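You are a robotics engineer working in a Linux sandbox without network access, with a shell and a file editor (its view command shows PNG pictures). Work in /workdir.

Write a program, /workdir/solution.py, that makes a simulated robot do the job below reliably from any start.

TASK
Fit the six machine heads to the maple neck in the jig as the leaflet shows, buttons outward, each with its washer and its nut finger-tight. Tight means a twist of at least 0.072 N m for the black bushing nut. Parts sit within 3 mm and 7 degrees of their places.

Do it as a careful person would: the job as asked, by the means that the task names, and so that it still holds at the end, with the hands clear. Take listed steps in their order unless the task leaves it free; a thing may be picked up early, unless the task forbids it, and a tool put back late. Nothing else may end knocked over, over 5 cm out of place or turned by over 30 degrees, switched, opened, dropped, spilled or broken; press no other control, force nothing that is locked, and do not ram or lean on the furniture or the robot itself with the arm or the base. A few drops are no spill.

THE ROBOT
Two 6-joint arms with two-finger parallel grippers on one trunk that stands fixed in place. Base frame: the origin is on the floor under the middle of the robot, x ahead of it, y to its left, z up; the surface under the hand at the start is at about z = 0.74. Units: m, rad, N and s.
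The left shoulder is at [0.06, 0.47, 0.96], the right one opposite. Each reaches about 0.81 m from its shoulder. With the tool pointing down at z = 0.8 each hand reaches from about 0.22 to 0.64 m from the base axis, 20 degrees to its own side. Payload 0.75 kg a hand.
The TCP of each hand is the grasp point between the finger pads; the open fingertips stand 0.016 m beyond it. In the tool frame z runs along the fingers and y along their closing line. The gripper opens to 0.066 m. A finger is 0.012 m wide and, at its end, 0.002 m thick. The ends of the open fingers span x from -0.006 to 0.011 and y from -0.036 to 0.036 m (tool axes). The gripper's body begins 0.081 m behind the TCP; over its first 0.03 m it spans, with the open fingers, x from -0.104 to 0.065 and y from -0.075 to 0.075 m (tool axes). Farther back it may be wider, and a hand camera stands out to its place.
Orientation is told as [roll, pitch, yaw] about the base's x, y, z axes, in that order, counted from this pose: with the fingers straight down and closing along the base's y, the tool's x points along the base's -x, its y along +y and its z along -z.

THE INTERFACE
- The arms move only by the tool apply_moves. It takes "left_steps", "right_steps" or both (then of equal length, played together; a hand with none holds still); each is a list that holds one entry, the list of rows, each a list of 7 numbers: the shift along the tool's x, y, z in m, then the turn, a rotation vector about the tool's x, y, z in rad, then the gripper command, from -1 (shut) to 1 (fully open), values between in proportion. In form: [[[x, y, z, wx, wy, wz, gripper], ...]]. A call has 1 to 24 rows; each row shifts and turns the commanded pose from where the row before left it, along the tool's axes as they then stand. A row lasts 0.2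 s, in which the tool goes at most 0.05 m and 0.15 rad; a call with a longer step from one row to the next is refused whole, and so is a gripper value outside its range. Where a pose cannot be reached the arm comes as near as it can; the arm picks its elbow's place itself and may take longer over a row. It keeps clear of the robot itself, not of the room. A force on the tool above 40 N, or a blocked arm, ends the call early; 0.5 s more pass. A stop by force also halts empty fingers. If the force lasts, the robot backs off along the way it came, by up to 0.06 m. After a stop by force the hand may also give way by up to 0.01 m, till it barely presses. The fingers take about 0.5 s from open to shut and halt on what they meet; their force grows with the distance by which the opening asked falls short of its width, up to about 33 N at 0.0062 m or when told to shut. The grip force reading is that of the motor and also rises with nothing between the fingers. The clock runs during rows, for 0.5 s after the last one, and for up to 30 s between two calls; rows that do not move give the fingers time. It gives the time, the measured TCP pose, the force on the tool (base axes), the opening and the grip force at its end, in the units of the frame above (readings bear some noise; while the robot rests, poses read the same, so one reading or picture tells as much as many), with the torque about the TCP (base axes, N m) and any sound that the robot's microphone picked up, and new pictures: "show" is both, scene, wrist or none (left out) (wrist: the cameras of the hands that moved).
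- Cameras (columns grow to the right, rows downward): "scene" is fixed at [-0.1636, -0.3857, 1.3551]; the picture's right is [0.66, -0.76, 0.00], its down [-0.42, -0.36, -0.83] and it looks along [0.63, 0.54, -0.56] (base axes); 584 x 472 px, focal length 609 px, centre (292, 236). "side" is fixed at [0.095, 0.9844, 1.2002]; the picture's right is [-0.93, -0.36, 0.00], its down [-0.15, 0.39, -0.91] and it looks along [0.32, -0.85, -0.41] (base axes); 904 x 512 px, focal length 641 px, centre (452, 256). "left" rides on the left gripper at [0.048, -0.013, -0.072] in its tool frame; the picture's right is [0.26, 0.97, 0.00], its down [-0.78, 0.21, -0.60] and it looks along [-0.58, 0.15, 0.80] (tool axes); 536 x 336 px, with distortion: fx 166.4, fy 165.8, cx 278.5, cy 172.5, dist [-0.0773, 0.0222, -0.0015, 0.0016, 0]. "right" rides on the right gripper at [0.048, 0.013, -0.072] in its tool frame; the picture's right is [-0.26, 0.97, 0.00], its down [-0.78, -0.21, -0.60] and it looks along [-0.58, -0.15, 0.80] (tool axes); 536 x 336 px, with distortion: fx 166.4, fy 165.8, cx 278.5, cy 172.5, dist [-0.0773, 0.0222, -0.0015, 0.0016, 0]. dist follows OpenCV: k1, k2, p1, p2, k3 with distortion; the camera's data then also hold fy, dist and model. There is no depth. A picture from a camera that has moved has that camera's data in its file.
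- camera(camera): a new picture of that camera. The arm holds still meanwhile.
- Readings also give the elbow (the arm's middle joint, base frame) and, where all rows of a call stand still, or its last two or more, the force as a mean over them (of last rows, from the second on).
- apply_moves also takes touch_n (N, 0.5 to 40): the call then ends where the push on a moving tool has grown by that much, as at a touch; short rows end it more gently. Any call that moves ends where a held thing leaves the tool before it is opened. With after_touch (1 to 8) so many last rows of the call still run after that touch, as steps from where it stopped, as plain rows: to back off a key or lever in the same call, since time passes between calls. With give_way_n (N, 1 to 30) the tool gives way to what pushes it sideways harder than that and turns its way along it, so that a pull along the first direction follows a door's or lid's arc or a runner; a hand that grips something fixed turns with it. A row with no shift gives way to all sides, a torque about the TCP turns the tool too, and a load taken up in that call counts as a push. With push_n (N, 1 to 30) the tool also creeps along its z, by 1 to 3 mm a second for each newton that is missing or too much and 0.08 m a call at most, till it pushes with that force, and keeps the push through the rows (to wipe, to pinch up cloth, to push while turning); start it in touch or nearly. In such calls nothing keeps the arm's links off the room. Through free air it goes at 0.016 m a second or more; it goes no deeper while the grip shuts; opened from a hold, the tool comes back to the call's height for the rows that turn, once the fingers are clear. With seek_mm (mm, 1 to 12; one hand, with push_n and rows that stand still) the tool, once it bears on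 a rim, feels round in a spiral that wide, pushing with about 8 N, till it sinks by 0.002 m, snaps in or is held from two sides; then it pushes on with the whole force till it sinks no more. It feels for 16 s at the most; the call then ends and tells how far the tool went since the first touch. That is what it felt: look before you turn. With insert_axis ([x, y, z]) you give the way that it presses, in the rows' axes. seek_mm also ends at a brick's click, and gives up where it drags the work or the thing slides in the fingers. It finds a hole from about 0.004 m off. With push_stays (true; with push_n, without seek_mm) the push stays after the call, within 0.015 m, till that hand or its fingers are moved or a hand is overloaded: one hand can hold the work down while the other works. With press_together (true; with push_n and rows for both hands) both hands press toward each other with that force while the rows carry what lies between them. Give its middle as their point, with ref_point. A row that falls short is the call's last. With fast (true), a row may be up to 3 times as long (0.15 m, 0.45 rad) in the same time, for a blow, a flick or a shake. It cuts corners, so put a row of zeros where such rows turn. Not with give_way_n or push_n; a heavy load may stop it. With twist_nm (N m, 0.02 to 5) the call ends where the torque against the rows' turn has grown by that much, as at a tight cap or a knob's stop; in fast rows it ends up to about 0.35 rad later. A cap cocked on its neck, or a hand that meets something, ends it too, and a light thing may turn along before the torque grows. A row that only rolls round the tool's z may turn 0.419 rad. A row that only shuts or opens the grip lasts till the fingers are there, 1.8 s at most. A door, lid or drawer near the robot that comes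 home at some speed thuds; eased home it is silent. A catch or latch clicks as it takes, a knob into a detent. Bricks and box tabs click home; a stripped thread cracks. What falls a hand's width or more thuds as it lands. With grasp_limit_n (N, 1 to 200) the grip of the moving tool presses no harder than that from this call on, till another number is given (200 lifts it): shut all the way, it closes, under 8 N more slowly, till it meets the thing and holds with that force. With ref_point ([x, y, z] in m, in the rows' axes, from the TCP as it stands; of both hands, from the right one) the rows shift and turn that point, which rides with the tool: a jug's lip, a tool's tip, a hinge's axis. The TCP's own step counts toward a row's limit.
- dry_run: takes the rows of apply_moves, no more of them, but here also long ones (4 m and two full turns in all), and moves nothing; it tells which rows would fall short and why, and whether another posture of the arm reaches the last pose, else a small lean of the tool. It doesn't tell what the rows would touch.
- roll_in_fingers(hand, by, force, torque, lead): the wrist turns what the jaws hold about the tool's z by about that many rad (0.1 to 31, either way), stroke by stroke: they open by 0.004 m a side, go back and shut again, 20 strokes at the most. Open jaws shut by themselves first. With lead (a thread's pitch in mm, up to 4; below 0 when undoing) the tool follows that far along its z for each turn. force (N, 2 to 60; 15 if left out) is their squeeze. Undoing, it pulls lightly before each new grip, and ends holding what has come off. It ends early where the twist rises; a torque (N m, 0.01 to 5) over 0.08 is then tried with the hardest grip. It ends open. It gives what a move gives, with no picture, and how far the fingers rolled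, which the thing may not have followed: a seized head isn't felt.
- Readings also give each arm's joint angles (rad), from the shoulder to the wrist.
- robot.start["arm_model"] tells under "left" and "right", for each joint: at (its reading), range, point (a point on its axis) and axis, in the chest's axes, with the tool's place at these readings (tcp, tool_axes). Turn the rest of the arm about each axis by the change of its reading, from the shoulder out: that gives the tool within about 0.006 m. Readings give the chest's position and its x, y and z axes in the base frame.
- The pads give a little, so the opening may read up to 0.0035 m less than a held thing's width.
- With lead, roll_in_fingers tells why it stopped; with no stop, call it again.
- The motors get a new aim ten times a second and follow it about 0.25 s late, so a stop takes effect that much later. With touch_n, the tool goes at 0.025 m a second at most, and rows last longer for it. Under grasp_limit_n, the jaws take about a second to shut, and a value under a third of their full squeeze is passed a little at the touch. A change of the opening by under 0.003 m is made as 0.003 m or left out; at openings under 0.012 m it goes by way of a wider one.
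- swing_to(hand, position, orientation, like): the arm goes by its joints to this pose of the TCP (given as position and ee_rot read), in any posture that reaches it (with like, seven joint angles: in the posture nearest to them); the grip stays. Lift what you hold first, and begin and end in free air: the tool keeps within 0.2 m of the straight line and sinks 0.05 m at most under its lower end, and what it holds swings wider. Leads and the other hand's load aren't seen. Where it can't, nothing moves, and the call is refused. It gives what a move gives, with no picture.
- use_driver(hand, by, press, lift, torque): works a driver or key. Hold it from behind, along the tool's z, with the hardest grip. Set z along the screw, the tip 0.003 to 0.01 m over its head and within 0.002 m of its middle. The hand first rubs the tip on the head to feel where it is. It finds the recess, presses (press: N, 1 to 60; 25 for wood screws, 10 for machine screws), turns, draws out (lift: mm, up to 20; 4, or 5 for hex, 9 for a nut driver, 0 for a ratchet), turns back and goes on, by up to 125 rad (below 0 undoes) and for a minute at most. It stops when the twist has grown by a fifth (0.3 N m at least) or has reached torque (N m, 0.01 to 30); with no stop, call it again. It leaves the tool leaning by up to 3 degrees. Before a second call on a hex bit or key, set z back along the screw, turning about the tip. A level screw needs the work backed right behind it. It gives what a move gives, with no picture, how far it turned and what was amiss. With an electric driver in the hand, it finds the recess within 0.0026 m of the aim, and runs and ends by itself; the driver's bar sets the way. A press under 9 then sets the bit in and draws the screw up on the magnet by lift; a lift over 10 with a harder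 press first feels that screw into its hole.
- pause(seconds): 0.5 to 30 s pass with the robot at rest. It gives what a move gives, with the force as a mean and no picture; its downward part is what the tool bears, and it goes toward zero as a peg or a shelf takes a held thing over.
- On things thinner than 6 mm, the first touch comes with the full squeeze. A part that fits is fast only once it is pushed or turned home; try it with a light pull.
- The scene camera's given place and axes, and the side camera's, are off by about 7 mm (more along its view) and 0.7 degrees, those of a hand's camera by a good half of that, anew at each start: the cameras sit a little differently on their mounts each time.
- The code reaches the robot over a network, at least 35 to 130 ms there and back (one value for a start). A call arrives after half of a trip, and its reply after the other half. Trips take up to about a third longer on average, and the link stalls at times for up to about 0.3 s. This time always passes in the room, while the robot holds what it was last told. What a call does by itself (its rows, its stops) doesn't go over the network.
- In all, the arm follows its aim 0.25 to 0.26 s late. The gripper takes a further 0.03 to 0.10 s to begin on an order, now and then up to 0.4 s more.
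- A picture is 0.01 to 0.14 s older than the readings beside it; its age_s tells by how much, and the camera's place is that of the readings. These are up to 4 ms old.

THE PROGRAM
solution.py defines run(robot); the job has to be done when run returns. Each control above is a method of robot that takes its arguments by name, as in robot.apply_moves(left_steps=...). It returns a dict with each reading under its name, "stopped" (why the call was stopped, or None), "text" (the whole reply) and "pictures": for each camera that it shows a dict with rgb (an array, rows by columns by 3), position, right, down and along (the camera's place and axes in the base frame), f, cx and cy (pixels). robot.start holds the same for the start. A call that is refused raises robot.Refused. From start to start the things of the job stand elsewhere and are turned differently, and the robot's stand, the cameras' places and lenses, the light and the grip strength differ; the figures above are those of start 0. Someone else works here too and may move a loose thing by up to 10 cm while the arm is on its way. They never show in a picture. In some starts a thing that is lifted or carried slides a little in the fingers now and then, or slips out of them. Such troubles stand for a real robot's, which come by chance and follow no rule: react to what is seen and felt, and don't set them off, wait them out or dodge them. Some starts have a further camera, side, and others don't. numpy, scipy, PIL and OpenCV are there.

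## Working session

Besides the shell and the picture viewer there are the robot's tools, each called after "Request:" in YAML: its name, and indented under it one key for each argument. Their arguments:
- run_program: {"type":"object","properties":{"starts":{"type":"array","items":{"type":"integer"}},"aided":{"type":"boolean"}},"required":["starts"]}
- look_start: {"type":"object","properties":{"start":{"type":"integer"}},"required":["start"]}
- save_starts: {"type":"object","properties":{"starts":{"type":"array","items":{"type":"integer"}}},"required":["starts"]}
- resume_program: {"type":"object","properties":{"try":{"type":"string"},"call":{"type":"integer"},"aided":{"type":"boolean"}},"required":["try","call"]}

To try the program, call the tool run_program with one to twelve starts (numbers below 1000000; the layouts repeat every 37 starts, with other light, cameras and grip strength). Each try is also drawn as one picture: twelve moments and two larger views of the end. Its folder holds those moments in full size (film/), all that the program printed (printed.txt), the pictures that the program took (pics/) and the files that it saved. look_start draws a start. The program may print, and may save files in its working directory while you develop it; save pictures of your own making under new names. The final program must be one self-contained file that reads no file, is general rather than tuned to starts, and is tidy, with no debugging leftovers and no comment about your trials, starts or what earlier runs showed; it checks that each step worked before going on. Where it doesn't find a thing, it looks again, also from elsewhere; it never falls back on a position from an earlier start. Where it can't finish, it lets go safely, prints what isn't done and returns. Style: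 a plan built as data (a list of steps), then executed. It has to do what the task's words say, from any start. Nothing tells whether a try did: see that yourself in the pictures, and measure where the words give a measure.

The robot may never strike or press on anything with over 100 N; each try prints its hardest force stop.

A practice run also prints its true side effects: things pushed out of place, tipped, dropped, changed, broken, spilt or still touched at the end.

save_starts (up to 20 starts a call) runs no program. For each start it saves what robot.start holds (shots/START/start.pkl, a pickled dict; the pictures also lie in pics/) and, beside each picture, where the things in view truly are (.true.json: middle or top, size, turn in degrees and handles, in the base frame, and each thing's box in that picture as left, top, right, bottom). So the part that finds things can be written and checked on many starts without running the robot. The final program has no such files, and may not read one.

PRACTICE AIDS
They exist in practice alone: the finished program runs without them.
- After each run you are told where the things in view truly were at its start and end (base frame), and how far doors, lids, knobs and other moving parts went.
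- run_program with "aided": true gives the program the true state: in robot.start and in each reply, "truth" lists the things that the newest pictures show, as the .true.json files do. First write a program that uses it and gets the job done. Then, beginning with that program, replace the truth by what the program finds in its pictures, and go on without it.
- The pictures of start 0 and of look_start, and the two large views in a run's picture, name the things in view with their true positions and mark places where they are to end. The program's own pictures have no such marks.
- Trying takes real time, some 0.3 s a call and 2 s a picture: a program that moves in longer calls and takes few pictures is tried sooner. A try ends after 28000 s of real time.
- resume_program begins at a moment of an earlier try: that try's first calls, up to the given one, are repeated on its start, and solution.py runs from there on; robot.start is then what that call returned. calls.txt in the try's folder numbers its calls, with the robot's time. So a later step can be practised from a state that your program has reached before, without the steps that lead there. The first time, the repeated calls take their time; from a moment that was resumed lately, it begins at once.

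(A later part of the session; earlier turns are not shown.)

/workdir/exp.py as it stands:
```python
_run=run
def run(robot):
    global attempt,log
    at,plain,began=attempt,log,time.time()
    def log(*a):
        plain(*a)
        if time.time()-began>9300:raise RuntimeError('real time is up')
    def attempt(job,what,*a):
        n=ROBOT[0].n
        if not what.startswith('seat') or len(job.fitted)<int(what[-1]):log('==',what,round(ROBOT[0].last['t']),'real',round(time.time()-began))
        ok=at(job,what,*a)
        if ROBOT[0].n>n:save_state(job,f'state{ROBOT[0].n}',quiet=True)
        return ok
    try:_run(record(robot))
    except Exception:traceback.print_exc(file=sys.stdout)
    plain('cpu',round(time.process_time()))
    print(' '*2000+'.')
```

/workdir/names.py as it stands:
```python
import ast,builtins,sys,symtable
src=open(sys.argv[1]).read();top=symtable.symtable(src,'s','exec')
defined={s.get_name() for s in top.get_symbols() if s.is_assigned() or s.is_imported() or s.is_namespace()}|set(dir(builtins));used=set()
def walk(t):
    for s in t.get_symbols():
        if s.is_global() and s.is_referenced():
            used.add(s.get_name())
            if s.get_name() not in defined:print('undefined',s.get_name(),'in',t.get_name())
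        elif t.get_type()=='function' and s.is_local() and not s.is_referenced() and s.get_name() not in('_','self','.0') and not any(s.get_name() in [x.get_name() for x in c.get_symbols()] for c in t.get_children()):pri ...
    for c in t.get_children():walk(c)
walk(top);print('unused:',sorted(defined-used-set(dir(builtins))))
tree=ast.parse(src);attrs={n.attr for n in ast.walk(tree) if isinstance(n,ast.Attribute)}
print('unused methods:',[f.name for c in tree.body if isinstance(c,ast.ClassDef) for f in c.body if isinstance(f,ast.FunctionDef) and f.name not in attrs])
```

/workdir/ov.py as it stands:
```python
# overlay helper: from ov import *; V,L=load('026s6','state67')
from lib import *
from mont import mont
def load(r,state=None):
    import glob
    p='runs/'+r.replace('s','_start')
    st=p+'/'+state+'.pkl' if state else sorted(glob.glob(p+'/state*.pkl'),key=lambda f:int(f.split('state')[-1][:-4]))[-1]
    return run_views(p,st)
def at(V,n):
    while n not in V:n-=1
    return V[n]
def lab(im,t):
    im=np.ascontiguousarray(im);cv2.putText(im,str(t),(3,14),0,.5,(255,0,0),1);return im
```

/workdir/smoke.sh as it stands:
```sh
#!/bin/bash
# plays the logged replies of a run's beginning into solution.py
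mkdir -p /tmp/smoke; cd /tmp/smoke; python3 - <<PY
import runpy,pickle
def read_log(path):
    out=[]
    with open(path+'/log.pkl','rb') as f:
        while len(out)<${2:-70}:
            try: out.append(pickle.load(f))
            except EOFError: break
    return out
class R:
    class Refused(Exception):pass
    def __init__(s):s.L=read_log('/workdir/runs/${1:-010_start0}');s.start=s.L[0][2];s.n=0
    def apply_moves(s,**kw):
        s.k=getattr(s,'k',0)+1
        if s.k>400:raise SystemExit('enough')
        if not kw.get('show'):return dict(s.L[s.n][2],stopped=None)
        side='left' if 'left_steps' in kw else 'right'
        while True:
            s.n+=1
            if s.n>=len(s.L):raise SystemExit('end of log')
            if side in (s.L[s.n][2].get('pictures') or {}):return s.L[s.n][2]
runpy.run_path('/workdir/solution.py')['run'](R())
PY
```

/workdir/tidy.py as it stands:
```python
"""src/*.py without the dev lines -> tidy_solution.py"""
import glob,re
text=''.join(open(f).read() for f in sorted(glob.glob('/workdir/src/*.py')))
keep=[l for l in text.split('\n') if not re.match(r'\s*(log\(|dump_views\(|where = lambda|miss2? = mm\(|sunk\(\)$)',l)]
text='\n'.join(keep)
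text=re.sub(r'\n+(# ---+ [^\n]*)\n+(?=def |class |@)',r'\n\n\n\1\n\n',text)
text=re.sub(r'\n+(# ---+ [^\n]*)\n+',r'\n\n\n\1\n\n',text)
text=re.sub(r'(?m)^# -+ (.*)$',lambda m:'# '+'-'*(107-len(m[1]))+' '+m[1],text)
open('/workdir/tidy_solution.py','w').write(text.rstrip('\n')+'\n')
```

```bash
cd /workdir && python3 calls.py 035s81 329 334 | cut -c1-260; python3 calls.py 035s81 363 374 | cut -c1-260;  python3 calls.py 035s81 392 398 | cut -c1-260; cat calls.py
```

```text
329 724 l 2 [50.6, 137.9, 113.3] hd -33 tilt 36 roll 0.1 w 65.8 66 [-0.2  4.   1.9]    
330 730 l 24 [96.4, 582.2, 54.0] hd -86 tilt 18 roll 18.4 w 65.8 66 [-0.1 -1.7 -1. ] P   
331 731 l 5 [99.1, 579.6, 34.4] hd -86 tilt 18 roll 18.3 w 65.8 66 [-0.6 -1.7  0.3]    
332 733 l 5 [103.2, 580.2, 34.2] hd -86 tilt 20 roll 19.9 w 66.0 66 [ -0.1 -10.5  -5.4]    
333 736 l 14 [106.9, 580.3, 34.4] hd -86 tilt 21 roll 20.8 w 66.0 66 [ -0.7 -18.4  -8.2]    
334 737 l 1 [107.0, 580.4, 34.7] hd -86 tilt 21 roll 20.8 w 65.8 66 [ 0.3 -9.6 -3.9]    
363 782 l 4 [94.5, 577.0, 9.7] hd -86 tilt 18 roll 18.2 w 66.0 66 [-0.2 -3.8 -1.3]    
364 783 l 1 [95.4, 577.0, 9.6] hd -86 tilt 18 roll 18.4 w 54.4 0 [ 0.2 -3.3 -0.9]    
365 784 l 2 [95.0, 576.5, 19.1] hd -86 tilt 18 roll 17.9 w 54.4 0 [-0.5  5.6  2.2]    
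366 786 l 3 [97.3, 589.0, 20.8] hd -87 tilt 18 roll 17.9 w 54.4 0 [0.2 0.2 1.5]    
367 787 l 5 [90.2, 589.1, 22.0] hd -86 tilt 16 roll 16.0 w 54.3 0 [ 0.3  1.  -0.1]  stopped in row 5 (left hand): the force on the tool passed its limit at 40 N (the readings  
368 788 l 1 [95.1, 589.8, 14.9] hd -86 tilt 17 roll 17.0 w 54.3 0 [-0.3  0.4  1.4]    
369 789 l 2 [93.3, 577.9, 15.0] hd -86 tilt 18 roll 17.6 w 54.1 0 [-0.6  5.   0.6]    
370 790 l 1 [95.1, 577.7, 10.1] hd -86 tilt 18 roll 18.3 w 54.1 0 [-0.3 -1.9 -0.6]    
371 790 l 1 [95.2, 577.8, 10.0] hd -86 tilt 18 roll 18.4 w 54.1 0 [-0.5 -2.2 -1.5]    
372 792 l 1 [96.0, 577.6, 9.9] hd -86 tilt 19 roll 18.7 w 65.8 66 [ 0.1 -0.9 -1.5]    
373 794 l 6 [95.9, 577.2, 98.2] hd -86 tilt 19 roll 18.8 w 66.0 66 [-0.2  3.1  1.4]    
374 798 l 21 [43.0, 136.3, 100.4] hd -33 tilt 39 roll -0.4 w 66.0 66 [-0.1  2.9 -0.4] P   
392 845 l 1 [98.0, 578.4, 9.9] hd -86 tilt 19 roll 18.8 w 54.4 0 [ 0.  -2.9 -0.8]    
393 846 l 2 [97.2, 578.1, 19.3] hd -86 tilt 18 roll 18.2 w 54.4 0 [-0.1  5.1  2.3]    
394 847 l 2 [97.0, 589.3, 21.6] hd -87 tilt 18 roll 18.0 w 54.4 0 [0.9 0.7 1. ]    
395 849 l 5 [96.5, 588.0, 59.2] hd -88 tilt 19 roll 18.0 w 54.4 0 [0.7 6.  2.4]    
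396 852 l 16 [-17.8, 627.2, 61.4] hd -78 tilt 19 roll 18.1 w 54.3 0 [-0.2  4.2 -0.1]    
397 854 l 3 [-18.0, 628.9, 40.7] hd -77 tilt 18 roll 18.1 w 54.3 0 [ 0.6 -0.5 -0.6]    
398 854 l 1 [-18.0, 628.9, 40.3] hd -77 tilt 18 roll 18.1 w 54.3 0 [ 0.4 -0.8 -0.7]    
# calls.py 027s23 from to [word]: pose of the moved hand per call
from ov import *
import glob
r=sys.argv[1];a,b=int(sys.argv[2]),int(sys.argv[3]);p='runs/'+r.replace('s','_start');L=read_log(p);R=FakeRobot(L[0][2])
job=load_state(R,sorted(glob.glob(p+'/state*.pkl'),key=lambda f:int(f.split('state')[-1][:-4]))[-1])
for n in range(a,min(b+1,len(L))):
    name,kw,rep=L[n];arm=job.arms['right_steps' in kw];arm.read(rep);P=arm.pose;rows=kw[arm.side+'_steps'][0]
    t=tru(arm,sys.argv[4],P[:3,3],rep) if len(sys.argv)>4 and rep.get('pictures') else ''
    print(n,round(rep['t']),arm.side[0],len(rows),mm(P[:3,3]),'hd',round(hand_heading(P)/DEG),'tilt',round(np.arccos(-P[2,2])/DEG),'roll',round(np.arcsin(P[2,1])/DEG,1),'w',mm(arm.width),round((rows[-1][6]+1)*33),np.round(arm.efforts(),1),'P'*bool(rep.get('pictures')),(rep['stopped'] or '')[:90],rep.get('sound') or '',t)
```

```bash
cd /workdir && cat src/b_arm.py
```

```text
# -------------------------------------------------------------------------------------------------- arms

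JOINTS = [0, 1, 3, 4, 5, 6]
UPPER_ARM, FOREARM, WRIST_TO_TCP = np.array([0.05955, 0.0, 0.3]), 0.3, 0.1997
TCP_TO_TIPS = frame([3.3 * MM, 0, 15.7 * MM])
FULL_OPENING = 0.066
LOWEST = np.array([-3.0, -1.7, 0.33, -2.9, -1.75, -2.98])
HIGHEST = np.array([3.0, 1.195, 2.9, 2.9, 2.12, 2.98])
NOTICED = np.array([1.0, 2.0, 2.5, 2.0, 2.0, 2.0]) * 1e-3      # joint steps below this count as standing still
STIFFNESS = np.array([165.0, 165.0, 165.0, 40.0, 40.0, 40.0])  # N m per rad of lead
SHOULDER = np.arange(6) == 1
BENT = 0.62                                                    # with a straighter elbow, readings may be millimetres off


def wrist_reach(q):
    return abs(0.306 * np.sin(q[1] + 0.196) + FOREARM * np.sin(q[1] + q[2]))


def hindrance(reply):
    """Why a move fell short, if it did."""
    return reply["stopped"] or ("it would meet the robot's body" if "robot's body" in reply["text"] else None)


class Arm:
    """One arm: its kinematics, its calibration and closed-loop moves of the point between its fingertips."""

    def __init__(self, robot, side):
        self.robot, self.side = robot, side
        mirror = 1.0 if side == "left" else -1.0
        self.signs = np.array([-mirror, 1, 1, -mirror, 1, -mirror])
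        self.shoulder = np.array(robot.start["arm_model"][side]["point"][1]) + robot.start["chest position"]
        view, right = unit(np.array([-0.5765, 0.1532 * mirror, 0.8026])), np.array([0.2568 * mirror, 0.9665, 0])
        right = unit(right - view * (right @ view))
        self.mount = frame([0.048, -0.013 * mirror, -0.072], np.array([right, np.cross(view, right), view]).T)
        self.errors = np.zeros(18)                  # joint zeros, camera mount, shoulder
        self.base = frame([0, 0, -BENCH_Z])         # from the robot's base frame to the jig's
        self.opening, self.load = FULL_OPENING, 0.0
        self.read(robot.start)
        self.lead = self.dead_band(self.q)[0]       # how far the motors' aim is ahead of the readings

    # Kinematics of the readings, in the robot's base frame.

    def forward(self, q, jacobian=False):
        q = q * self.signs
        waist = rot_z(q[0])
        elbow = self.shoulder + waist @ rot_y(q[1]) @ UPPER_ARM
        forearm = waist @ rot_y(q[1] + q[2])
        wrist = elbow + forearm[:, 2] * FOREARM
        rolled = forearm @ rot_z(q[3])
        axes = rolled @ rot_y(q[4]) @ rot_z(q[5])
        tcp = wrist + axes[:, 2] * WRIST_TO_TCP
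        if not jacobian:
            return frame(tcp, axes)
        pins = np.array([UP, waist[:, 1], waist[:, 1], forearm[:, 2], rolled[:, 1], axes[:, 2]]) * self.signs[:, None]
        levers = tcp - np.array([self.shoulder, self.shoulder, elbow, wrist, wrist, wrist])
        return np.vstack([np.cross(pins, levers).T, pins.T])

    def backward(self, tcp):
        wrist = tcp[:3, 3] - tcp[:3, 2] * WRIST_TO_TCP - self.shoulder
        upper, crook = np.linalg.norm(UPPER_ARM), np.arctan2(UPPER_ARM[0], UPPER_ARM[2])
        cosine = (wrist @ wrist - upper ** 2 - FOREARM ** 2) / (2 * upper * FOREARM)
        if abs(cosine) > 1:
            return None
        bend, waist = np.arccos(cosine), heading_of(wrist)
        lift = (np.arctan2(np.hypot(*wrist[:2]), wrist[2]) - crook
                - np.arctan2(FOREARM * np.sin(bend), upper + FOREARM * cosine))
        rest = (rot_z(waist) @ rot_y(lift + bend + crook)).T @ tcp[:3, :3]
        return self.signs * [waist, lift, bend + crook, np.arctan2(rest[1, 2], rest[0, 2]),
                             np.arccos(np.clip(rest[2, 2], -1, 1)), np.arctan2(rest[2, 1], -rest[2, 0])]

    def read(self, reply):
        self.reply = reply
        roll, pitch, yaw = reply[self.side + "_ee_rot"]
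        axes = rot_z(yaw) @ rot_y(pitch) @ rot([roll, 0, 0]) @ FINGERS_DOWN
        q = np.array(reply[self.side + "_joint angles"])[JOINTS]
        rough = self.forward(q)
        miss = np.r_[reply[self.side + "_position"] - rough[:3, 3], rotvec(axes @ rough[:3, :3].T)]
        weights = np.array([10, 10, 10, 1, 1, 1.0])
        system = np.vstack([self.forward(q, True) * weights[:, None], np.eye(6)])
        self.q = q + np.linalg.lstsq(system, np.r_[miss * weights, np.zeros(6)], rcond=None)[0]
        self.width = reply[self.side + "_gripper_width"]

    # Calibrated poses, in the jig's frame.

    def footing(self, errors):
        return frame(self.shoulder) @ twist(errors[12:]) @ frame(-self.shoulder)

    def camera_pose(self, q, errors, base):
        return base @ self.footing(errors) @ self.forward(q + errors[:6]) @ self.mount @ twist(errors[6:12])

    def pose_at(self, q):
        return self.base @ self.footing(self.errors) @ self.forward(q + self.errors[:6]) @ TCP_TO_TIPS

    @property
    def pose(self):
        return self.pose_at(self.q)

    @property
    def root(self):
        return apply(self.base, self.shoulder)

    def solve(self, pose, slack=0.0):
        """The joint readings that put the fingertips at `pose`, or None where it is out of reach."""
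        q = self.backward(inverse(self.base @ self.footing(self.errors)) @ pose @ inverse(TCP_TO_TIPS))
        if q is None:
            return None
        q = wrap(q - self.errors[:6])
        fits = (q >= LOWEST - slack).all() and (q <= HIGHEST + slack).all() and q[4] > 0.12 - slack
        return q if fits else None

    def joints_for(self, pose):
        q = self.solve(pose, slack=0.025)
        if q is None:
            raise Setback(f"the {self.side} hand does not reach {np.round(pose[:3, 3], 3)}")
        return q

    # Moves.

    def dead_band(self, q):
        """The middle and the half width of the range of leads in which friction holds each joint still."""
        reach, load = wrist_reach(q), self.load
        return (np.array([0, -44 * reach - 2.0 * load, -6 - 0.9 * load, 0, -4, 0]) * 1e-3,
                np.array([2.4, 2.5 + 25 * reach + 0.7 * load, 5.5, 2.6, 3.5, 2.4]) * 1e-3)

    def efforts(self):
        """The torques of the first three motors beyond the arm's own weight, from the force reading."""
        slopes, lever = self.forward(self.q, True), -WRIST_TO_TCP * self.forward(self.q)[:3, 2]
        force = self.reply.get(self.side + "_mean force") if not self.reply.get("stopped") else None
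        return (slopes[:3].T + np.cross(slopes[3:].T, lever))[:3] @ (force or self.reply[self.side + "_ft_force"])

    def rows(self, aims):
        grip = 2 * self.opening / FULL_OPENING - 1
        poses = [self.forward(q) for q in [self.q + self.lead, *aims]]
        return [[*map(float, untwist(inverse(a) @ b)), float(grip)] for a, b in zip(poses, poses[1:])]

    def took(self, reply, aim, free):
        """Take in a reply. In free air the joints' dead bands tell how far the aim can be from the readings."""
        before = self.q
        self.read(reply)
        self.lead = aim - self.q
        (droop, friction), moved = self.dead_band(self.q), self.q - before
        if hindrance(reply):
            self.lead = droop - np.r_[self.efforts() / STIFFNESS[:3], 0, 0, 0] + self.load * np.array([0, 2.0, 0.9, 0, 0, 0]) * 1e-3
        elif free:
            sliding = np.abs(moved) > 3 * NOTICED
            self.lead += 0.4 * sliding * (droop + friction * np.sign(moved) - self.lead)
            self.lead = np.clip(self.lead, droop - friction - 0.008, droop + friction + 0.008)

    def play(self, aims, free=True, look=False, **options):
        """Send the motors through `aims`, one a row."""
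        aims = list(aims)
        while aims:
            batch, aims = aims[:24], aims[24:]
            show = {"show": "wrist"} if look and not aims else {}
            reply = self.robot.apply_moves(**{self.side + "_steps": [self.rows(batch)]}, **show, **options)
            self.took(reply, batch[-1], free)
            if hindrance(reply):
                raise Setback(f"the {self.side} arm was stopped: {hindrance(reply)}")

    def line(self, goals, stride, start=None):
        """Joint readings along straight lines through the fingertip poses `goals`."""
        path = [self.q if start is None else start]
        for goal in goals:
            first, start, last = path[-1], self.pose_at(path[-1]), self.joints_for(goal)
            step = untwist(inverse(start) @ goal)
            count = int(np.ceil(max(np.linalg.norm(step[:3]) / stride, np.linalg.norm(step[3:]) / 0.1, 1e-3)))
            for share in np.arange(1, count + 1) / count:
                q = self.solve(between(start, goal, share), slack=0.025)
                path.append(first + share * (last - first) if q is None else q)
        return path[1:]

    def arc(self, end, height):
        """Joint readings on the joints' direct way to `end`, kept above `height`."""
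        lever, path = np.abs(end - self.q), []
        count = int(np.ceil(max(lever @ [0.6, 0.5, 0.3, 0.15, 0.15, 0] / 0.045, lever[3:].sum() / 0.13, 1e-3)))
        for q in np.linspace(self.q, end, count + 1)[1:]:
            pose = self.pose_at(q)
            raised = self.solve(at_height(pose, max(height, pose[2, 3])))
            path.append(q if raised is None or np.abs(raised - q).max() > 0.8 else raised)
        return path

    def aims_along(self, path, anchor, force=0.0):
        """Aims that lead from the joint readings `anchor` through `path`, each pushed ahead by the friction to be met.

        With a `force`, the shoulder bears down with it while the other joints are braced to stay on the path.
        """
        droop, friction = self.dead_band(anchor)
        aims, push = [], 1.0 * SHOULDER if force else np.clip((self.q + self.lead - anchor - droop) / friction, -1, 1)
        for q in path:
            moving, (droop, friction) = np.abs(q - anchor) > NOTICED, self.dead_band(q)
            push, anchor = np.where(moving, np.sign(q - anchor), push), np.where(moving, q, anchor)
            aims.append(q + droop + push * friction + self.bracing(q, force))
        return aims

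    def bracing(self, q, force):
        return -force * self.forward(q, True)[2] / STIFFNESS if force else 0.0

    def in_rows(self, aims):
        """Keep aims within the joints' ranges and split steps that are too long for one row."""
        rows, last = [], self.q + self.lead
        for aim in aims:
            aim = np.clip(aim, LOWEST - 0.06, HIGHEST + 0.025)
            step = untwist(inverse(self.forward(last)) @ self.forward(aim))
            count = int(max(np.linalg.norm(step[:3]) / 0.045, np.linalg.norm(step[3:]) / 0.135)) + 1
            rows += list(np.linspace(last, aim, count + 1)[1:])
            last = aim
        return rows

    def follow(self, path, rest=0, anchor=None, force=0.0, **options):
        """Go through the joint readings `path`; a downward `force` lasts up to its end."""
        aims = self.aims_along(path, self.q if anchor is None else anchor, force)
        self.play(self.in_rows(aims + [aims[-1] - self.bracing(path[-1], force)] * max(rest, int(force > 0))), **options)

    def press(self, force, toward=None, **options):
        """Bear down with `force`, and keep it up; in free air the hand sinks by some millimetres."""
        aims = self.aims_along([self.q] if toward is None else self.line([toward], 0.002), self.q, force)
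        self.play(self.in_rows(aims + aims[-1:]), free=False, **options)

    def move(self, *goals, stride=0.03, **options):
        self.follow(self.line(goals, stride), **options)

    def hold(self, rows=1, **options):
        self.play([self.q + self.lead] * rows, **options)

    def slopes_at(self, q, point):
        """How the `point` that rides with the hand shifts and turns with each joint, in the jig's axes."""
        slopes = self.forward(q, True)
        slopes = np.vstack([self.base[:3, :3] @ slopes[:3], self.base[:3, :3] @ slopes[3:]])
        slopes[:3] += np.cross(slopes[3:].T, point - apply(self.pose_at(q), -TCP_TO_TIPS[:3, 3])).T
        return slopes

    def nudge(self, effect, miss):
        """Make up for the joint error `miss` as far as its weighted `effect` goes; each joint that moves counts as a risk."""
        wanted, scatter, options = effect @ miss, np.sum((effect * NOTICED) ** 2, axis=0), []
        for used in map(np.array, itertools.product((False, True), repeat=6)):
            if used.any() and effect[:, used].any(0).all():
                step, part = np.zeros(6), effect[:, used]
                step[used] = np.linalg.solve(part.T @ part + 200 * np.eye(used.sum()), part.T @ wanted)
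                options.append((np.sum((wanted - effect @ step) ** 2) + 0.3 * scatter[used].sum(), step))
        step, stuck, (droop, friction) = cheapest(options)[1], self.q, self.dead_band(self.q)
        lead = np.where(step != 0, step + droop + friction * np.sign(step),
                        np.clip(self.lead, droop - 0.5 * friction, droop + 0.5 * friction))
        self.play(self.in_rows([stuck + lead]))
        self.lead -= ((self.q - stuck) * np.sign(step) < 0.3 * np.abs(step)) * np.sign(step) * 0.3 * friction

    def settle(self, goal, across, height, turn, tries):
        """Close in on `goal` until the readings say that the fingertips are there."""
        target = self.joints_for(goal)
        effect = self.slopes_at(target, goal[:3, 3]) / np.array([across, across, height, turn, turn, turn])[:, None]
        for _ in range(tries):
            if all(np.linalg.norm(miss) < 1 for miss in np.split(effect @ (target - self.q), [2, 3])):
                return
            self.nudge(effect, target - self.q)

    def swoop(self, goal, above, below):
        """From `above` the pose `goal` to `below` it by the shoulder alone, the other joints being lined up first."""
        target = self.joints_for(goal)
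        slopes = self.slopes_at(target, goal[:3, 3])
        lever = SHOULDER / slopes[2, 1]
        effect = (slopes - np.outer(slopes[:, 1], slopes[2] / slopes[2, 1])) * ~SHOULDER / np.r_[[0.5 * MM] * 3, [2 * DEG] * 3][:, None]
        self.move(self.pose_at(target + above * lever), stride=0.004)
        for _ in range(6):
            if all(np.linalg.norm(miss) < 1 for miss in np.split(effect @ (target - self.q), [3])):
                break
            self.nudge(effect, target - self.q)
        (droop, friction), drop = self.dead_band(self.q), max(MM, self.pose[2, 3] - goal[2, 3] + below)
        lead = np.where(SHOULDER, droop + friction, np.clip(self.lead, droop - 0.3 * friction, droop + 0.3 * friction))
        log('   swoop', _, mm(self.pose[:3, 3] - goal[:3, 3]), np.round(effect @ (self.q - target), 1)[:2])
        self.play([self.q + lead - share * drop * lever for share in (0.25, 0.5, 0.75, 1.0)], free=False)

    def stir(self, goal, point, offsets, force=0.0):
        """Bear toward `goal` and slide `point` through level `offsets`, with the two joints of the stiff shoulder held still."""
        target = self.joints_for(goal)
        effect = (self.slopes_at(target, point) / np.array([MM, MM, MM, 0.1, 0.1, 0.02])[:, None])[:, 2:]
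        wanted = np.c_[offsets / MM, np.zeros((len(offsets), 3))]
        steps = np.linalg.solve(effect.T @ effect + 20 * np.eye(4), effect.T @ wanted.T).T
        self.follow([target + np.r_[0, 0, step] for step in steps], free=False, anchor=target, force=force)

    def grip(self, opening, force=None, **options):
        self.opening = opening
        if force:
            options["grasp_limit_n"] = force
        self.hold(free=False, **options)
        return self.width

    def look(self):
        """A picture from the hand's camera, taken at rest."""
        self.hold(2, free=False, look=True)
        return self.seen()

    def seen(self):
        return View(self.reply["pictures"][self.side], self)
```

```bash
cd /workdir && ./build.sh exp.py && ./smoke.sh 2>&1 | tail -5; timeout 500 python3 fake.py 2>&1 | tail -6; python3 tidy.py && python3 -m py_compile tidy_solution.py && grep -nE '\b(log|tru|mm|dump_views)\(' tidy_solution.py; python3 names.py tidy_solution.py | grep -v "unused local\|in top"; wc tidy_solution.py; awk 'length>140' tidy_solution.py | wc -l
```

```text
[49]    swoop 5 [6.5, -137.7, 104.8] [ -15.7 -268. ]
[57]   touch [6.5, -137.7, 109.8] [ 0.2 -0.5  0.7]
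[60]   dragged [-3.5, -120.4, 109.8] [ 0.2 -0.5  0.7]
[63] looked round [72.5, -13.0, 0.5] [0, 0, 1] []
end of log
[1433]   6.13 1 9 [0.0, 0.0, 0.0] [0.0, 0.0, 0.0] [-0.0, -0.0, -0.0] [13.2] [14.2] 0.04 None
[1436]   on post nut [0.0, 0.0, 40.4] 0 1.0 None
[1436]   on post nut [0.0, 0.0, 46.2] 0 1.0 None
    0 s  tighten nut 6: done
UNDONE []
== end 1441 2861 155
1041:    flats = [np.where(view.from_above(view.clear, xs, ys, top), np.log(view.from_above(view.tones["maple"], xs, ys, top) + 1), np.nan)
unused: ['run']
unused methods: []
  2347  15615 124357 tidy_solution.py
0
```

```bash
cd /workdir && cat src/a_base.py | head -60; cat src/e_cell.py; cat tidy.py smoke.sh
```

```text
"""Fit six machine heads, the neck, six washers and six nuts in the jig.

The arms are calibrated on the jig's white plate with the hands' cameras, which also find the parts. The job is
the list PLAN at the end of this file; each of its steps checks its outcome and raises a Setback if it is amiss.

Lengths are in metres and angles in radians. Places are given in the jig's frame: its origin lies on the
bench under the middle of the white plate, x points away from the robot, y toward the heel rest, z up.
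"""
import contextlib
import functools
import itertools
from collections import Counter, namedtuple
from dataclasses import dataclass

import cv2
import numpy as np
from scipy.ndimage import gaussian_filter1d, map_coordinates

MM = 1e-3
DEG = np.pi / 180
UP = np.array([0.0, 0.0, 1.0])
BENCH_Z = 0.74


class Setback(Exception):
    """A step did not work out; it may be tried again."""


# ---------------------------------------------------------------------------------------------- geometry

def rot(vector):
    return cv2.Rodrigues(np.asarray(vector, float))[0]


def rotvec(matrix):
    skew = np.array([matrix[2, 1] - matrix[1, 2], matrix[0, 2] - matrix[2, 0], matrix[1, 0] - matrix[0, 1]]) / 2
    sine, cosine = np.linalg.norm(skew), (np.trace(matrix) - 1) / 2
    if cosine < -0.99:
        return cv2.Rodrigues(np.ascontiguousarray(matrix))[0].ravel()
    return skew if sine < 1e-12 else skew * np.arctan2(sine, cosine) / sine


def rot_y(angle):
    c, s = np.cos(angle), np.sin(angle)
    return np.array([[c, 0, s], [0, 1.0, 0], [-s, 0, c]])


def rot_z(angle):
    c, s = np.cos(angle), np.sin(angle)
    return np.array([[c, -s, 0], [s, c, 0], [0, 0, 1.0]])


def frame(place=(0, 0, 0), axes=None):
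    pose = np.eye(4)
    pose[:3, 3] = place
    if axes is not None:
        pose[:3, :3] = axes
    return pose


# ---------------------------------------------------------------------------------------------- the cell

TRAVEL_HEIGHT, HOVER = 0.115, 0.03


class Cell:
    """Both arms, calibrated against the jig, and their ways across the bench."""

    def __init__(self, robot):
        self.robot = robot
        self.arms = [Arm(robot, "left"), Arm(robot, "right")]
        self.views, self.sightings, self.mounts, self.parked = [], [], {}, set()

    @property
    def time(self):
        return max(arm.reply["t"] for arm in self.arms)

    def other(self, arm):
        return self.arms[1 - self.arms.index(arm)]

    def nearer(self, place):
        return min(self.arms, key=lambda arm: np.linalg.norm(place - arm.root))

    def park(self, arm):
        if arm not in self.parked:
            self.travel(arm, frame(arm.root * [1, 1, 0] + [0.3, -0.1 * np.sign(arm.shoulder[1]), 0.26], hand_axes(0.0)), yields=False)
            self.parked.add(arm)

    def rise(self, arm, height):
        """Straight up, drawing in toward the shoulder where the arm's reach asks for it."""
        pose = arm.pose
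        if pose[2, 3] < height - 5 * MM:
            first = self.within_reach(arm, shifted(pose, min(HOVER, height - pose[2, 3]) * UP), min(arm.q[2], 0.4), 0.02)
            arm.move(first, self.within_reach(arm, at_height(pose, height)), stride=0.02)

    @staticmethod
    def within_reach(arm, pose, elbow=0.52, slack=-0.02):
        inward = unit((arm.root - pose[:3, 3]) * [1, 1, 0])
        for way in np.arange(0, 0.1, MM):
            q = arm.solve(shifted(pose, way * inward), slack)
            if q is not None and q[2] >= elbow:
                return shifted(pose, way * inward)
        return pose

    def travel(self, arm, goal, opening=None, height=TRAVEL_HEIGHT, yields=True, **options):
        """Up, across by the joints and down to `goal`; the other arm makes room first, and the `opening` changes aloft."""
        if yields:
            self.park(self.other(arm))
        self.parked.discard(arm)
        self.rise(arm, height)
        arm.opening = arm.opening if opening is None else opening
        above = self.within_reach(arm, at_height(goal, max(height, goal[2, 3])))
        path = arm.arc(arm.joints_for(above), height - 5 * MM)
        if not np.allclose(above, goal):
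            path += path[-1:] + arm.line([goal], 0.02, start=path[-1])
        arm.follow(path, **options)

    def vantage(self, arm, target, distance, swing=0.0, tilt=0.0, aside=0.0):
        """A reachable pose from which the camera has `target` clear of the fingers."""
        sight = unit(np.array([-0.2, aside, 1.0]))
        heading = heading_of(target - arm.root)
        options = itertools.product(np.arange(tilt, 49 * DEG, 3 * DEG), (1.0, 0.75, 0.5, 0.25, 0.0), np.arange(0, 0.2, 0.015))
        for lean, share, back in sorted(options, key=lambda o: o[0] + abs(swing) * (1 - o[1]) + 8 * o[2]):
            axes = hand_axes(heading + swing * share, lean)
            camera = target - axes @ sight * (distance + back)
            pose = frame(camera - axes @ (arm.mount[:3, 3] - TCP_TO_TIPS[:3, 3]), axes)
            pose[2, 3] = max(pose[2, 3], 0.075)
            q = arm.solve(pose)
            if q is not None and q[2] > BENT + 0.03:
                return pose
        raise Setback(f"the {arm.side} camera cannot look at {np.round(target, 3)}")

    def snap(self, arm, pose, opening=None, **options):
        self.travel(arm, pose, opening, rest=3, look=True, **options)
        return arm.seen()

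    def find_jig(self):
        """Look over the bench until the plate is seen, and move the frame's origin under it."""
        for (x, tilt), (arm, y) in itertools.product([(0.36, 8), (0.44, 22), (0.3, 0)], zip(self.arms[::-1], (-0.12, 0.12))):
            view = self.snap(arm, frame([x, y, 0.25], hand_axes(0.0, tilt * DEG)))
            score, plate = spot_plate(view, np.arange(0.25, 0.8, 2 * MM), np.arange(-0.4, 0.4, 2 * MM))
            if score > 0.75 and fit_plate(view, inverse(plate) @ view.pose):
                for each in self.arms:
                    each.base = inverse(plate) @ each.base
                return
        raise Setback("the jig's plate is not in sight")

    def sight_plate(self, view, doubt):
        """Add the view to the calibration if it shows the plate within `doubt` of where it is expected."""
        score, plate = spot_plate(view, np.arange(-0.06 - doubt, 0.06 + doubt, 2 * MM), np.arange(-0.084 - doubt, 0.084 + doubt, 2 * MM))
        fit = fit_plate(view, inverse(plate) @ view.pose) if score > 0.6 else None
        if fit:
            self.sightings.append((view, *fit))
        return bool(fit)

    def calibrate(self):
        looks = [(0.26, 0, 10, 0.0, 66), (0.22, 70, 5, 0.0, 40), (0.27, 35, 35, -0.2, 20), (0.20, 0, 0, 0.15, 66),
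                 (0.24, -35, 35, 0.2, 30), (0.22, -75, 5, 0.0, 50), (0.30, -50, 20, -0.2, 14), (0.20, 10, 42, 0.0, 66)]
        self.sightings, self.views = [], []
        for arm in self.arms[::-1]:
            views = []
            for distance, swing, tilt, aside, opening in looks:
                pose = self.vantage(arm, PLATE_TOP * UP, distance, swing * DEG, tilt * DEG, aside)
                views.append(self.snap(arm, pose, opening * MM, height=0.075))
            if sum(self.sight_plate(view, 0.03) for view in views) < 5:
                raise Setback(f"the {arm.side} camera does not make out the plate")
            self.mounts[arm] = fit_fingers(views)
            self.views += views
        self.recalibrate()

    def recalibrate(self):
        calibrate(self.arms, self.sightings, self.mounts)
        for view in self.views:
            view.locate()

    def register(self, view):
        """Take the view's pose from the plate, if it shows, and keep the sighting; gives the change of pose."""
        fit = fit_plate(view, view.pose, (4, 3, 2, 2))
        change = fit[0] @ inverse(view.pose) if fit else np.eye(4)
        view.pose, view.tips = change @ view.pose, change @ view.tips
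        if fit and view.q[2] > BENT - 0.02:
            self.sightings.append((view, *fit))
        return change

    def look_at(self, place, distance=0.21, swing=0.0, arm=None):
        arm = arm or self.nearer(place)
        return self.snap(arm, self.vantage(arm, np.asarray(place, float), distance, swing), FULL_OPENING, height=0.1)


"""src/*.py without the dev lines -> tidy_solution.py"""
import glob,re
text=''.join(open(f).read() for f in sorted(glob.glob('/workdir/src/*.py')))
keep=[l for l in text.split('\n') if not re.match(r'\s*(log\(|dump_views\(|where = lambda|miss2? = mm\(|sunk\(\)$)',l)]
text='\n'.join(keep)
text=re.sub(r'\n+(# ---+ [^\n]*)\n+(?=def |class |@)',r'\n\n\n\1\n\n',text)
text=re.sub(r'\n+(# ---+ [^\n]*)\n+',r'\n\n\n\1\n\n',text)
text=re.sub(r'(?m)^# -+ (.*)$',lambda m:'# '+'-'*(107-len(m[1]))+' '+m[1],text)
open('/workdir/tidy_solution.py','w').write(text.rstrip('\n')+'\n')
#!/bin/bash
# plays the logged replies of a run's beginning into solution.py
mkdir -p /tmp/smoke; cd /tmp/smoke; python3 - <<PY
import runpy,pickle
def read_log(path):
    out=[]
    with open(path+'/log.pkl','rb') as f:
        while len(out)<${2:-70}:
            try: out.append(pickle.load(f))
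            except EOFError: break
    return out
class R:
    class Refused(Exception):pass
    def __init__(s):s.L=read_log('/workdir/runs/${1:-010_start0}');s.start=s.L[0][2];s.n=0
    def apply_moves(s,**kw):
        s.k=getattr(s,'k',0)+1
        if s.k>400:raise SystemExit('enough')
        if not kw.get('show'):return dict(s.L[s.n][2],stopped=None)
        side='left' if 'left_steps' in kw else 'right'
        while True:
            s.n+=1
            if s.n>=len(s.L):raise SystemExit('end of log')
            if side in (s.L[s.n][2].get('pictures') or {}):return s.L[s.n][2]
runpy.run_path('/workdir/solution.py')['run'](R())
PY
```

```bash
cd /workdir && cp -r src src_bak10 && rm -rf src_bak9b && cp tidy_solution.py solution.py && ./smoke.sh 2>&1 | tail -8; head -12 fake.py | cut -c1-200; grep -nE '#' solution.py | grep -v '^[0-9]*:# ---' | cut -c1-170; grep -nE 'open\(|pickle|truth|import ' solution.py
```

```text
    9 s  find the jig: done
  155 s  calibrate the arms on the jig: done
  221 s  find the parts: done
end of log
"""control-flow smoke test with an ideal robot and ideal perception"""
import lib
from lib import *
from scipy.spatial.transform import Rotation
S=pickle.load(open('shots/0/start.pkl','rb'))
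class Fake:
    class Refused(Exception):pass
    def __init__(s):
        s.start=S;s.arms={k:Arm(FakeRobot(S),k) for k in('left','right')};s.cmd={k:a.forward(a.q+a.lead) for k,a in s.arms.items()};s.last=dict(S);s.t=0;s.n=0;s.pics=0;s.want=.013
    def apply_moves(s,show=None,grasp_limit_n=None,**kw):
        r=dict(s.last);r['stopped']=None;r['text']='';r['pictures']={};s.n+=1
        for k,a in s.arms.items():
135:NOTICED = np.array([1.0, 2.0, 2.5, 2.0, 2.0, 2.0]) * 1e-3      # joint steps below this count as standing still
136:STIFFNESS = np.array([165.0, 165.0, 165.0, 40.0, 40.0, 40.0])  # N m per rad of lead
138:BENT = 0.62                                                    # with a straighter elbow, readings may be millimetres off
161:        self.errors = np.zeros(18)                  # joint zeros, camera mount, shoulder
162:        self.base = frame([0, 0, -BENCH_Z])         # from the robot's base frame to the jig's
165:        self.lead = self.dead_band(self.q)[0]       # how far the motors' aim is ahead of the readings
167:    # Kinematics of the readings, in the robot's base frame.
209:    # Calibrated poses, in the jig's frame.
243:    # Moves.
705:    floor: float = 0.0              # the height of what it lies on
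790:SURE = 0.75                 # the share of a silhouette that has to fit
1209:FIXTURES = [slab(-0.043, 0.043, 0.07, 0.572, BOARD_TOP),       # the jig's board,
1210:            slab(-0.051, 0.051, -0.077, 0.077, PLATE_TOP),     # its pocket plate
1211:            slab(-0.041, 0.041, REST_FRONT, REST_BACK, REST_TOP),          # and its heel rest
1212:            slab(-0.17, -0.16, -0.108, 0.186, RAIL_TOP),        # the rail along the bench's front
1213:            slab(-0.25, 0.3, 0.695, 0.84, 0.04)]               # the parts of another job
1277:TIP_HALF, RIGHTING_TILT, SAFE_TILT = 4.93 * MM, 40 * DEG, 50 * DEG     # leaning farther, the hand's camera comes near the bench
1372:START_STEPS, STROKE_PRICES = (2, 4, 8, 12), {3: 7.5, 5: 5.0, 6: 4.0, 8: 2.0, 16: 1.0, 24: 0.7}     # lengths of strokes, in notches
1498:LOOKS_ROUND = [[(0.0, 0.0, -0.5), (0.0, 0.0, 0.5)],                             # rounds of looks: x, y and the camera's swing
1504:TOUCH, PUSH = 3.0, 4.5      # N
1506:ACROSS_FLATS, RIDE = 13.3 * MM, 0.55 * MM       # the opening on a nut's flats, and how it grows once the nut resists
1527:        self.hand = None            # the arm that holds a small part, the part and its pose in the fingers
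1528:        self.trail = []             # the way that the hand has come with the neck
1529:        self.failed_grips = []      # their places and headings
1530:        self.misses = []            # places where a part was expected in vain
1531:        self.approaches = {}        # by the number of fitted parts: the arms and headings with which the next one was brought
1532:        self.taken_spots = []       # spots where something may lie unseen
1533:        self.doubts = 0             # above zero while the heads in the plate need another look
1903:    # Machine heads.
1973:    # The neck is too heavy for an outstretched arm, so one end of it always stays propped.
2151:    # Washers and nuts.
9:import contextlib
10:import functools
11:import itertools
12:from collections import Counter, namedtuple
13:from dataclasses import dataclass
15:import cv2
16:import numpy as np
17:from scipy.ndimage import gaussian_filter1d, map_coordinates
```

```bash
cd /workdir && mkdir -p /tmp/tf && cat tidy_solution.py devtools.py > /tmp/tf/lib.py && cp fake.py /tmp/tf/ && timeout 550 python3 /tmp/tf/fake.py 2>&1 | grep -v ': done' | tail; cmp solution.py tidy_solution.py && echo same
```

```text
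== tighten nut 4 1046 1991 142 29
== start nut 5 1154 2240 143 29
== tighten nut 5 1177 2284 146 30
== start nut 6 1293 2540 147 31
    0 s  start nut 6: no nut is found within reach
== recover 1306 2565 149 34
== start nut 6 1306 2565 149 34
== tighten nut 6 1330 2602 154 34
UNDONE []
== end 1441 2861 155
same
```

Request:
run_program:
  starts: [111,112,113,114,115,116,117,118,119,120,121,122]
  aided: false

```text
start 111: the program ran to its end; ended at 3015 s after 1574 calls; force stops 0; side effects: none; picture: runs/036_start111/film.png
truly, at the start (base frame, m): maple guitar neck middle [0.592, 0.18, 0.753], turned -90.0 degrees; black machine head middle [0.371, 0.18, 0.763], turned -167.0 degrees; steel washer middle [0.286, 0.175, 0.741], turned 82.0 degrees; black machine head middle [0.343, 0.553, 0.763], turned -58.0 degrees; steel washer middle [0.332, 0.098, 0.741], turned 90.0 degrees; black machine head middle [0.335, 0.483, 0.763], turned 79.0 degrees; steel washer middle [0.37, -0.048, 0.741], turned 105.0 degrees; black machine head middle [0.323, 0.3, 0.763], turned -69.0 degrees; steel washer middle [0.372, -0.113, 0.741], turned 55.0 degrees; black machine head middle [0.337, 0.412, 0.763], turned -165.0 degrees; steel washer middle [0.281, 0.013, 0.741], turned 95.0 degrees; black machine head middle [0.373, 0.043, 0.763], turned 131.0 degrees; steel washer middle [0.314, -0.106, 0.741], turned 92.0 degrees; black bushing nut middle [0.328, 0.155, 0.743], turned -115.0 degrees; black bushing nut middle [0.383, 0.237, 0.743], turned -56.0 degrees; black bushing nut middle [0.381, 0.106, 0.743], turned 37.0 degrees
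truly, at the end (base frame, m): maple guitar neck middle [0.461, 0.195, 0.778], turned -90.0 degrees; black machine head middle [0.5, -0.004, 0.775], turned -93.0 degrees; steel washer middle [0.44, -0.003, 0.78], turned -2.0 degrees; black machine head middle [0.424, -0.044, 0.775], turned 87.0 degrees; steel washer middle [0.484, -0.003, 0.78], turned 62.0 degrees; black machine head middle [0.5, -0.046, 0.775], turned -92.0 degrees; steel washer middle [0.484, -0.045, 0.78], turned 112.0 degrees; black machine head middle [0.424, -0.086, 0.775], turned 87.0 degrees; steel washer middle [0.484, -0.086, 0.78], turned 42.0 degrees; black machine head middle [0.5, -0.087, 0.775], turned -92.0 degrees; steel washer middle [0.44, -0.045, 0.78], turned -22.0 degrees; black machine head middle [0.424, -0.002, 0.775], turned 87.0 degrees; steel washer middle [0.441, -0.087, 0.78], turned 144.0 degrees; black bushing nut middle [0.44, -0.003, 0.784], turned -78.0 degrees; black bushing nut middle [0.44, -0.045, 0.784], turned -33.0 degrees; black bushing nut middle [0.44, -0.087, 0.784], turned 23.0 degrees
    5 s  find the jig: done
   96 s  calibrate the arms on the jig: done
  144 s  find the parts: done
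  228 s  make room round the jig: done
  228 s  keep the neck off the plate: done
  293 s  seat machine head 1: done
  357 s  seat machine head 2: done
  424 s  seat machine head 3: done
  493 s  seat machine head 4: done
  574 s  seat machine head 5: done
  642 s  seat machine head 6: done
  642 s  refine the calibration: done
  691 s  lay the heel on its rest: done
  742 s  lower the neck over the posts: done
  764 s  align the neck: done
  799 s  fit washer 1: done
  830 s  fit washer 2: done
  872 s  fit washer 3: done
  901 s  fit washer 4: done
  940 s  fit washer 5: done
  994 s  fit washer 6: done
 1049 s  start nut 1: done
 1309 s  tighten nut 1: done
 1358 s  start nut 2: done
 1620 s  tighten nut 2: done
 1658 s  start nut 3: done
 2026 s  tighten nut 3: done
 2086 s  start nut 4: done
 2340 s  tighten nut 4: done
 2396 s  start nut 5: done
 2681 s  tighten nut 5: done
 2728 s  start nut 6: done
 3005 s  tighten nut 6: done
 3015 s  stand clear: done
All six machine heads are fitted.

start 112: the program ran to its end; ended at 3230 s after 1693 calls; force stops 0; side effects: none; picture: runs/036_start112/film.png
truly, at the start (base frame, m): maple guitar neck middle [0.6, 0.222, 0.753], turned -91.0 degrees; black machine head middle [0.301, 0.424, 0.763], turned -56.0 degrees; steel washer middle [0.378, 0.083, 0.741], turned 60.0 degrees; black machine head middle [0.401, 0.395, 0.763], turned -30.0 degrees; steel washer middle [0.334, 0.064, 0.741], turned 92.0 degrees; black machine head middle [0.329, 0.554, 0.763], turned -41.0 degrees; steel washer middle [0.337, 0.002, 0.741], turned 79.0 degrees; black machine head middle [0.265, 0.539, 0.763], turned 162.0 degrees; steel washer middle [0.374, -0.037, 0.741], turned 98.0 degrees;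 black machine head middle [0.375, 0.317, 0.763], turned 150.0 degrees; steel washer middle [0.284, -0.013, 0.741], turned 85.0 degrees; black machine head middle [0.35, 0.239, 0.763], turned 131.0 degrees; steel washer middle [0.368, -0.132, 0.741], turned 114.0 degrees; black bushing nut middle [0.303, 0.353, 0.743], turned -140.0 degrees; black bushing nut middle [0.337, 0.181, 0.743], turned 149.0 degrees; black bushing nut middle [0.391, 0.145, 0.743], turned -116.0 degrees
truly, at the end (base frame, m): maple guitar neck middle [0.461, 0.244, 0.778], turned -90.0 degrees; black machine head middle [0.424, 0.048, 0.775], turned 86.0 degrees; steel washer middle [0.483, 0.048, 0.78], turned 36.0 degrees; black machine head middle [0.5, 0.004, 0.775], turned -92.0 degrees; steel washer middle [0.484, 0.005, 0.78], turned -15.0 degrees; black machine head middle [0.424, -0.036, 0.775], turned 87.0 degrees; steel washer middle [0.484, -0.037, 0.78], turned -71.0 degrees; black machine head middle [0.499, 0.047, 0.775], turned -92.0 degrees; steel washer middle [0.44, 0.005, 0.78], turned 167.0 degrees; black machine head middle [0.424, 0.005, 0.775], turned 89.0 degrees; steel washer middle [0.44, 0.047, 0.78], turned -86.0 degrees; black machine head middle [0.5, -0.038, 0.775], turned -92.0 degrees; steel washer middle [0.44, -0.038, 0.78], turned 115.0 degrees; black bushing nut middle [0.44, 0.047, 0.784], turned -134.0 degrees; black bushing nut middle [0.484, 0.047, 0.784], turned 167.0 degrees; black bushing nut middle [0.44, -0.037, 0.784], turned 143.0 degrees
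    6 s  find the jig: done
   95 s  calibrate the arms on the jig: done
  143 s  find the parts: done
  143 s  make room round the jig: done
  143 s  keep the neck off the plate: done
  228 s  seat machine head 1: done
  299 s  seat machine head 2: done
  366 s  seat machine head 3: done
  435 s  seat machine head 4: done
  515 s  seat machine head 5: done
  538 s  seat machine head 6: the left arm was stopped: stopped in row 10 (left hand): the held thing left the tool; the commanded pose is now the measured one
  545 s  recover: done
  545 s  keep the neck off the plate: done
  569 s  seat machine head 1: done
  569 s  seat machine head 2: done
  569 s  seat machine head 3: done
  569 s  seat machine head 4: done
  569 s  seat machine head 5: done
  634 s  seat machine head 6: done
  634 s  refine the calibration: done
  684 s  lay the heel on its rest: done
  741 s  lower the neck over the posts: done
  759 s  align the neck: done
  776 s  fit washer 1: the washer is not where it was
  776 s  recover: done
  807 s  fit washer 1: done
  862 s  fit washer 2: done
  916 s  fit washer 3: done
  970 s  fit washer 4: done
 1015 s  fit washer 5: done
 1031 s  fit washer 6: the left arm was stopped: stopped in row 3 (left hand): the held thing left the tool; the commanded pose is now the measured one
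 1050 s  recover: done
 1093 s  fit washer 6: done
 1163 s  start nut 1: done
 1441 s  tighten nut 1: done
 1502 s  start nut 2: done
 1883 s  tighten nut 2: done
 1939 s  start nut 3: done
 2228 s  tighten nut 3: done
 2271 s  start nut 4: done
 2557 s  tighten nut 4: done
 2612 s  start nut 5: done
 2902 s  tighten nut 5: done
 2957 s  start nut 6: done
 3220 s  tighten nut 6: done
 3230 s  stand clear: done
All six machine heads are fitted.

start 113: the program ran to its end; ended at 3026 s after 1545 calls; force stops 1, the hardest at 40 N; side effects: none; picture: runs/036_start113/film.png
truly, at the start (base frame, m): maple guitar neck middle [0.598, 0.179, 0.753], turned -89.0 degrees; black machine head middle [0.285, 0.391, 0.763], turned -6.0 degrees; steel washer middle [0.338, 0.177, 0.741], turned 75.0 degrees; black machine head middle [0.375, 0.625, 0.763], turned -148.0 degrees; steel washer middle [0.342, 0.085, 0.741], turned 83.0 degrees; black machine head middle [0.316, 0.455, 0.763], turned 75.0 degrees; steel washer middle [0.363, 0.003, 0.741], turned 75.0 degrees; black machine head middle [0.371, 0.341, 0.763], turned -37.0 degrees; steel washer middle [0.358, -0.053, 0.741], turned 88.0 degrees; black machine head middle [0.346, 0.521, 0.763], turned 160.0 degrees; steel washer middle [0.356, 0.045, 0.741], turned 110.0 degrees; black machine head middle [0.309, 0.269, 0.763], turned -36.0 degrees; steel washer middle [0.349, -0.096, 0.741], turned 95.0 degrees; black bushing nut middle [0.323, 0.216, 0.743], turned -80.0 degrees; black bushing nut middle [0.379, 0.246, 0.743], turned -150.0 degrees; black bushing nut middle [0.398, 0.067, 0.743], turned 45.0 degrees
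truly, at the end (base frame, m): maple guitar neck middle [0.461, 0.244, 0.778], turned -90.0 degrees; black machine head middle [0.424, 0.006, 0.775], turned 87.0 degrees; steel washer middle [0.44, 0.005, 0.78], turned 111.0 degrees; black machine head middle [0.5, -0.037, 0.775], turned -93.0 degrees; steel washer middle [0.44, 0.047, 0.78], turned 143.0 degrees; black machine head middle [0.5, 0.005, 0.775], turned -91.0 degrees; steel washer middle [0.484, -0.037, 0.78], turned -118.0 degrees; black machine head middle [0.499, 0.047, 0.775], turned -92.0 degrees; steel washer middle [0.484, 0.005, 0.78], turned 92.0 degrees; black machine head middle [0.424, 0.048, 0.775], turned 87.0 degrees; steel washer middle [0.483, 0.047, 0.78], turned 42.0 degrees; black machine head middle [0.424, -0.036, 0.775], turned 87.0 degrees; steel washer middle [0.44, -0.037, 0.78], turned -76.0 degrees; black bushing nut middle [0.44, 0.047, 0.784], turned -127.0 degrees; black bushing nut middle [0.44, 0.005, 0.784], turned -139.0 degrees; black bushing nut middle [0.484, -0.037, 0.784], turned -171.0 degrees
    6 s  find the jig: done
   94 s  calibrate the arms on the jig: done
  143 s  find the parts: done
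  209 s  make room round the jig: done
  209 s  keep the neck off the plate: done
  269 s  seat machine head 1: done
  347 s  seat machine head 2: done
  410 s  seat machine head 3: done
  468 s  seat machine head 4: done
  536 s  seat machine head 5: done
  595 s  seat machine head 6: done
  595 s  refine the calibration: done
  639 s  lay the heel on its rest: done
  697 s  lower the neck over the posts: done
  716 s  align the neck: done
  755 s  fit washer 1: done
  818 s  fit washer 2: done
  832 s  fit washer 3: the washer is not where it was
  832 s  recover: done
  870 s  fit washer 3: done
  909 s  fit washer 4: done
  946 s  fit washer 5: done
  994 s  fit washer 6: done
 1052 s  start nut 1: done
 1331 s  tighten nut 1: done
 1384 s  start nut 2: done
 1684 s  tighten nut 2: done
 1736 s  start nut 3: done
 2019 s  tighten nut 3: done
 2062 s  start nut 4: done
 2352 s  tighten nut 4: done
 2400 s  start nut 5: done
 2689 s  tighten nut 5: done
 2704 s  start nut 6: the left arm was stopped: stopped in row 1 (left hand): the force on the tool passed its limit at 40 N (the readings are from after the stop); the commanded pose is now the measured one
 2706 s  recover: done
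 2754 s  start nut 6: done
 3017 s  tighten nut 6: done
 3026 s  stand clear: done
All six machine heads are fitted.

start 114: the program ran to its end; ended at 3024 s after 1584 calls; force stops 0; side effects: none; picture: runs/036_start114/film.png
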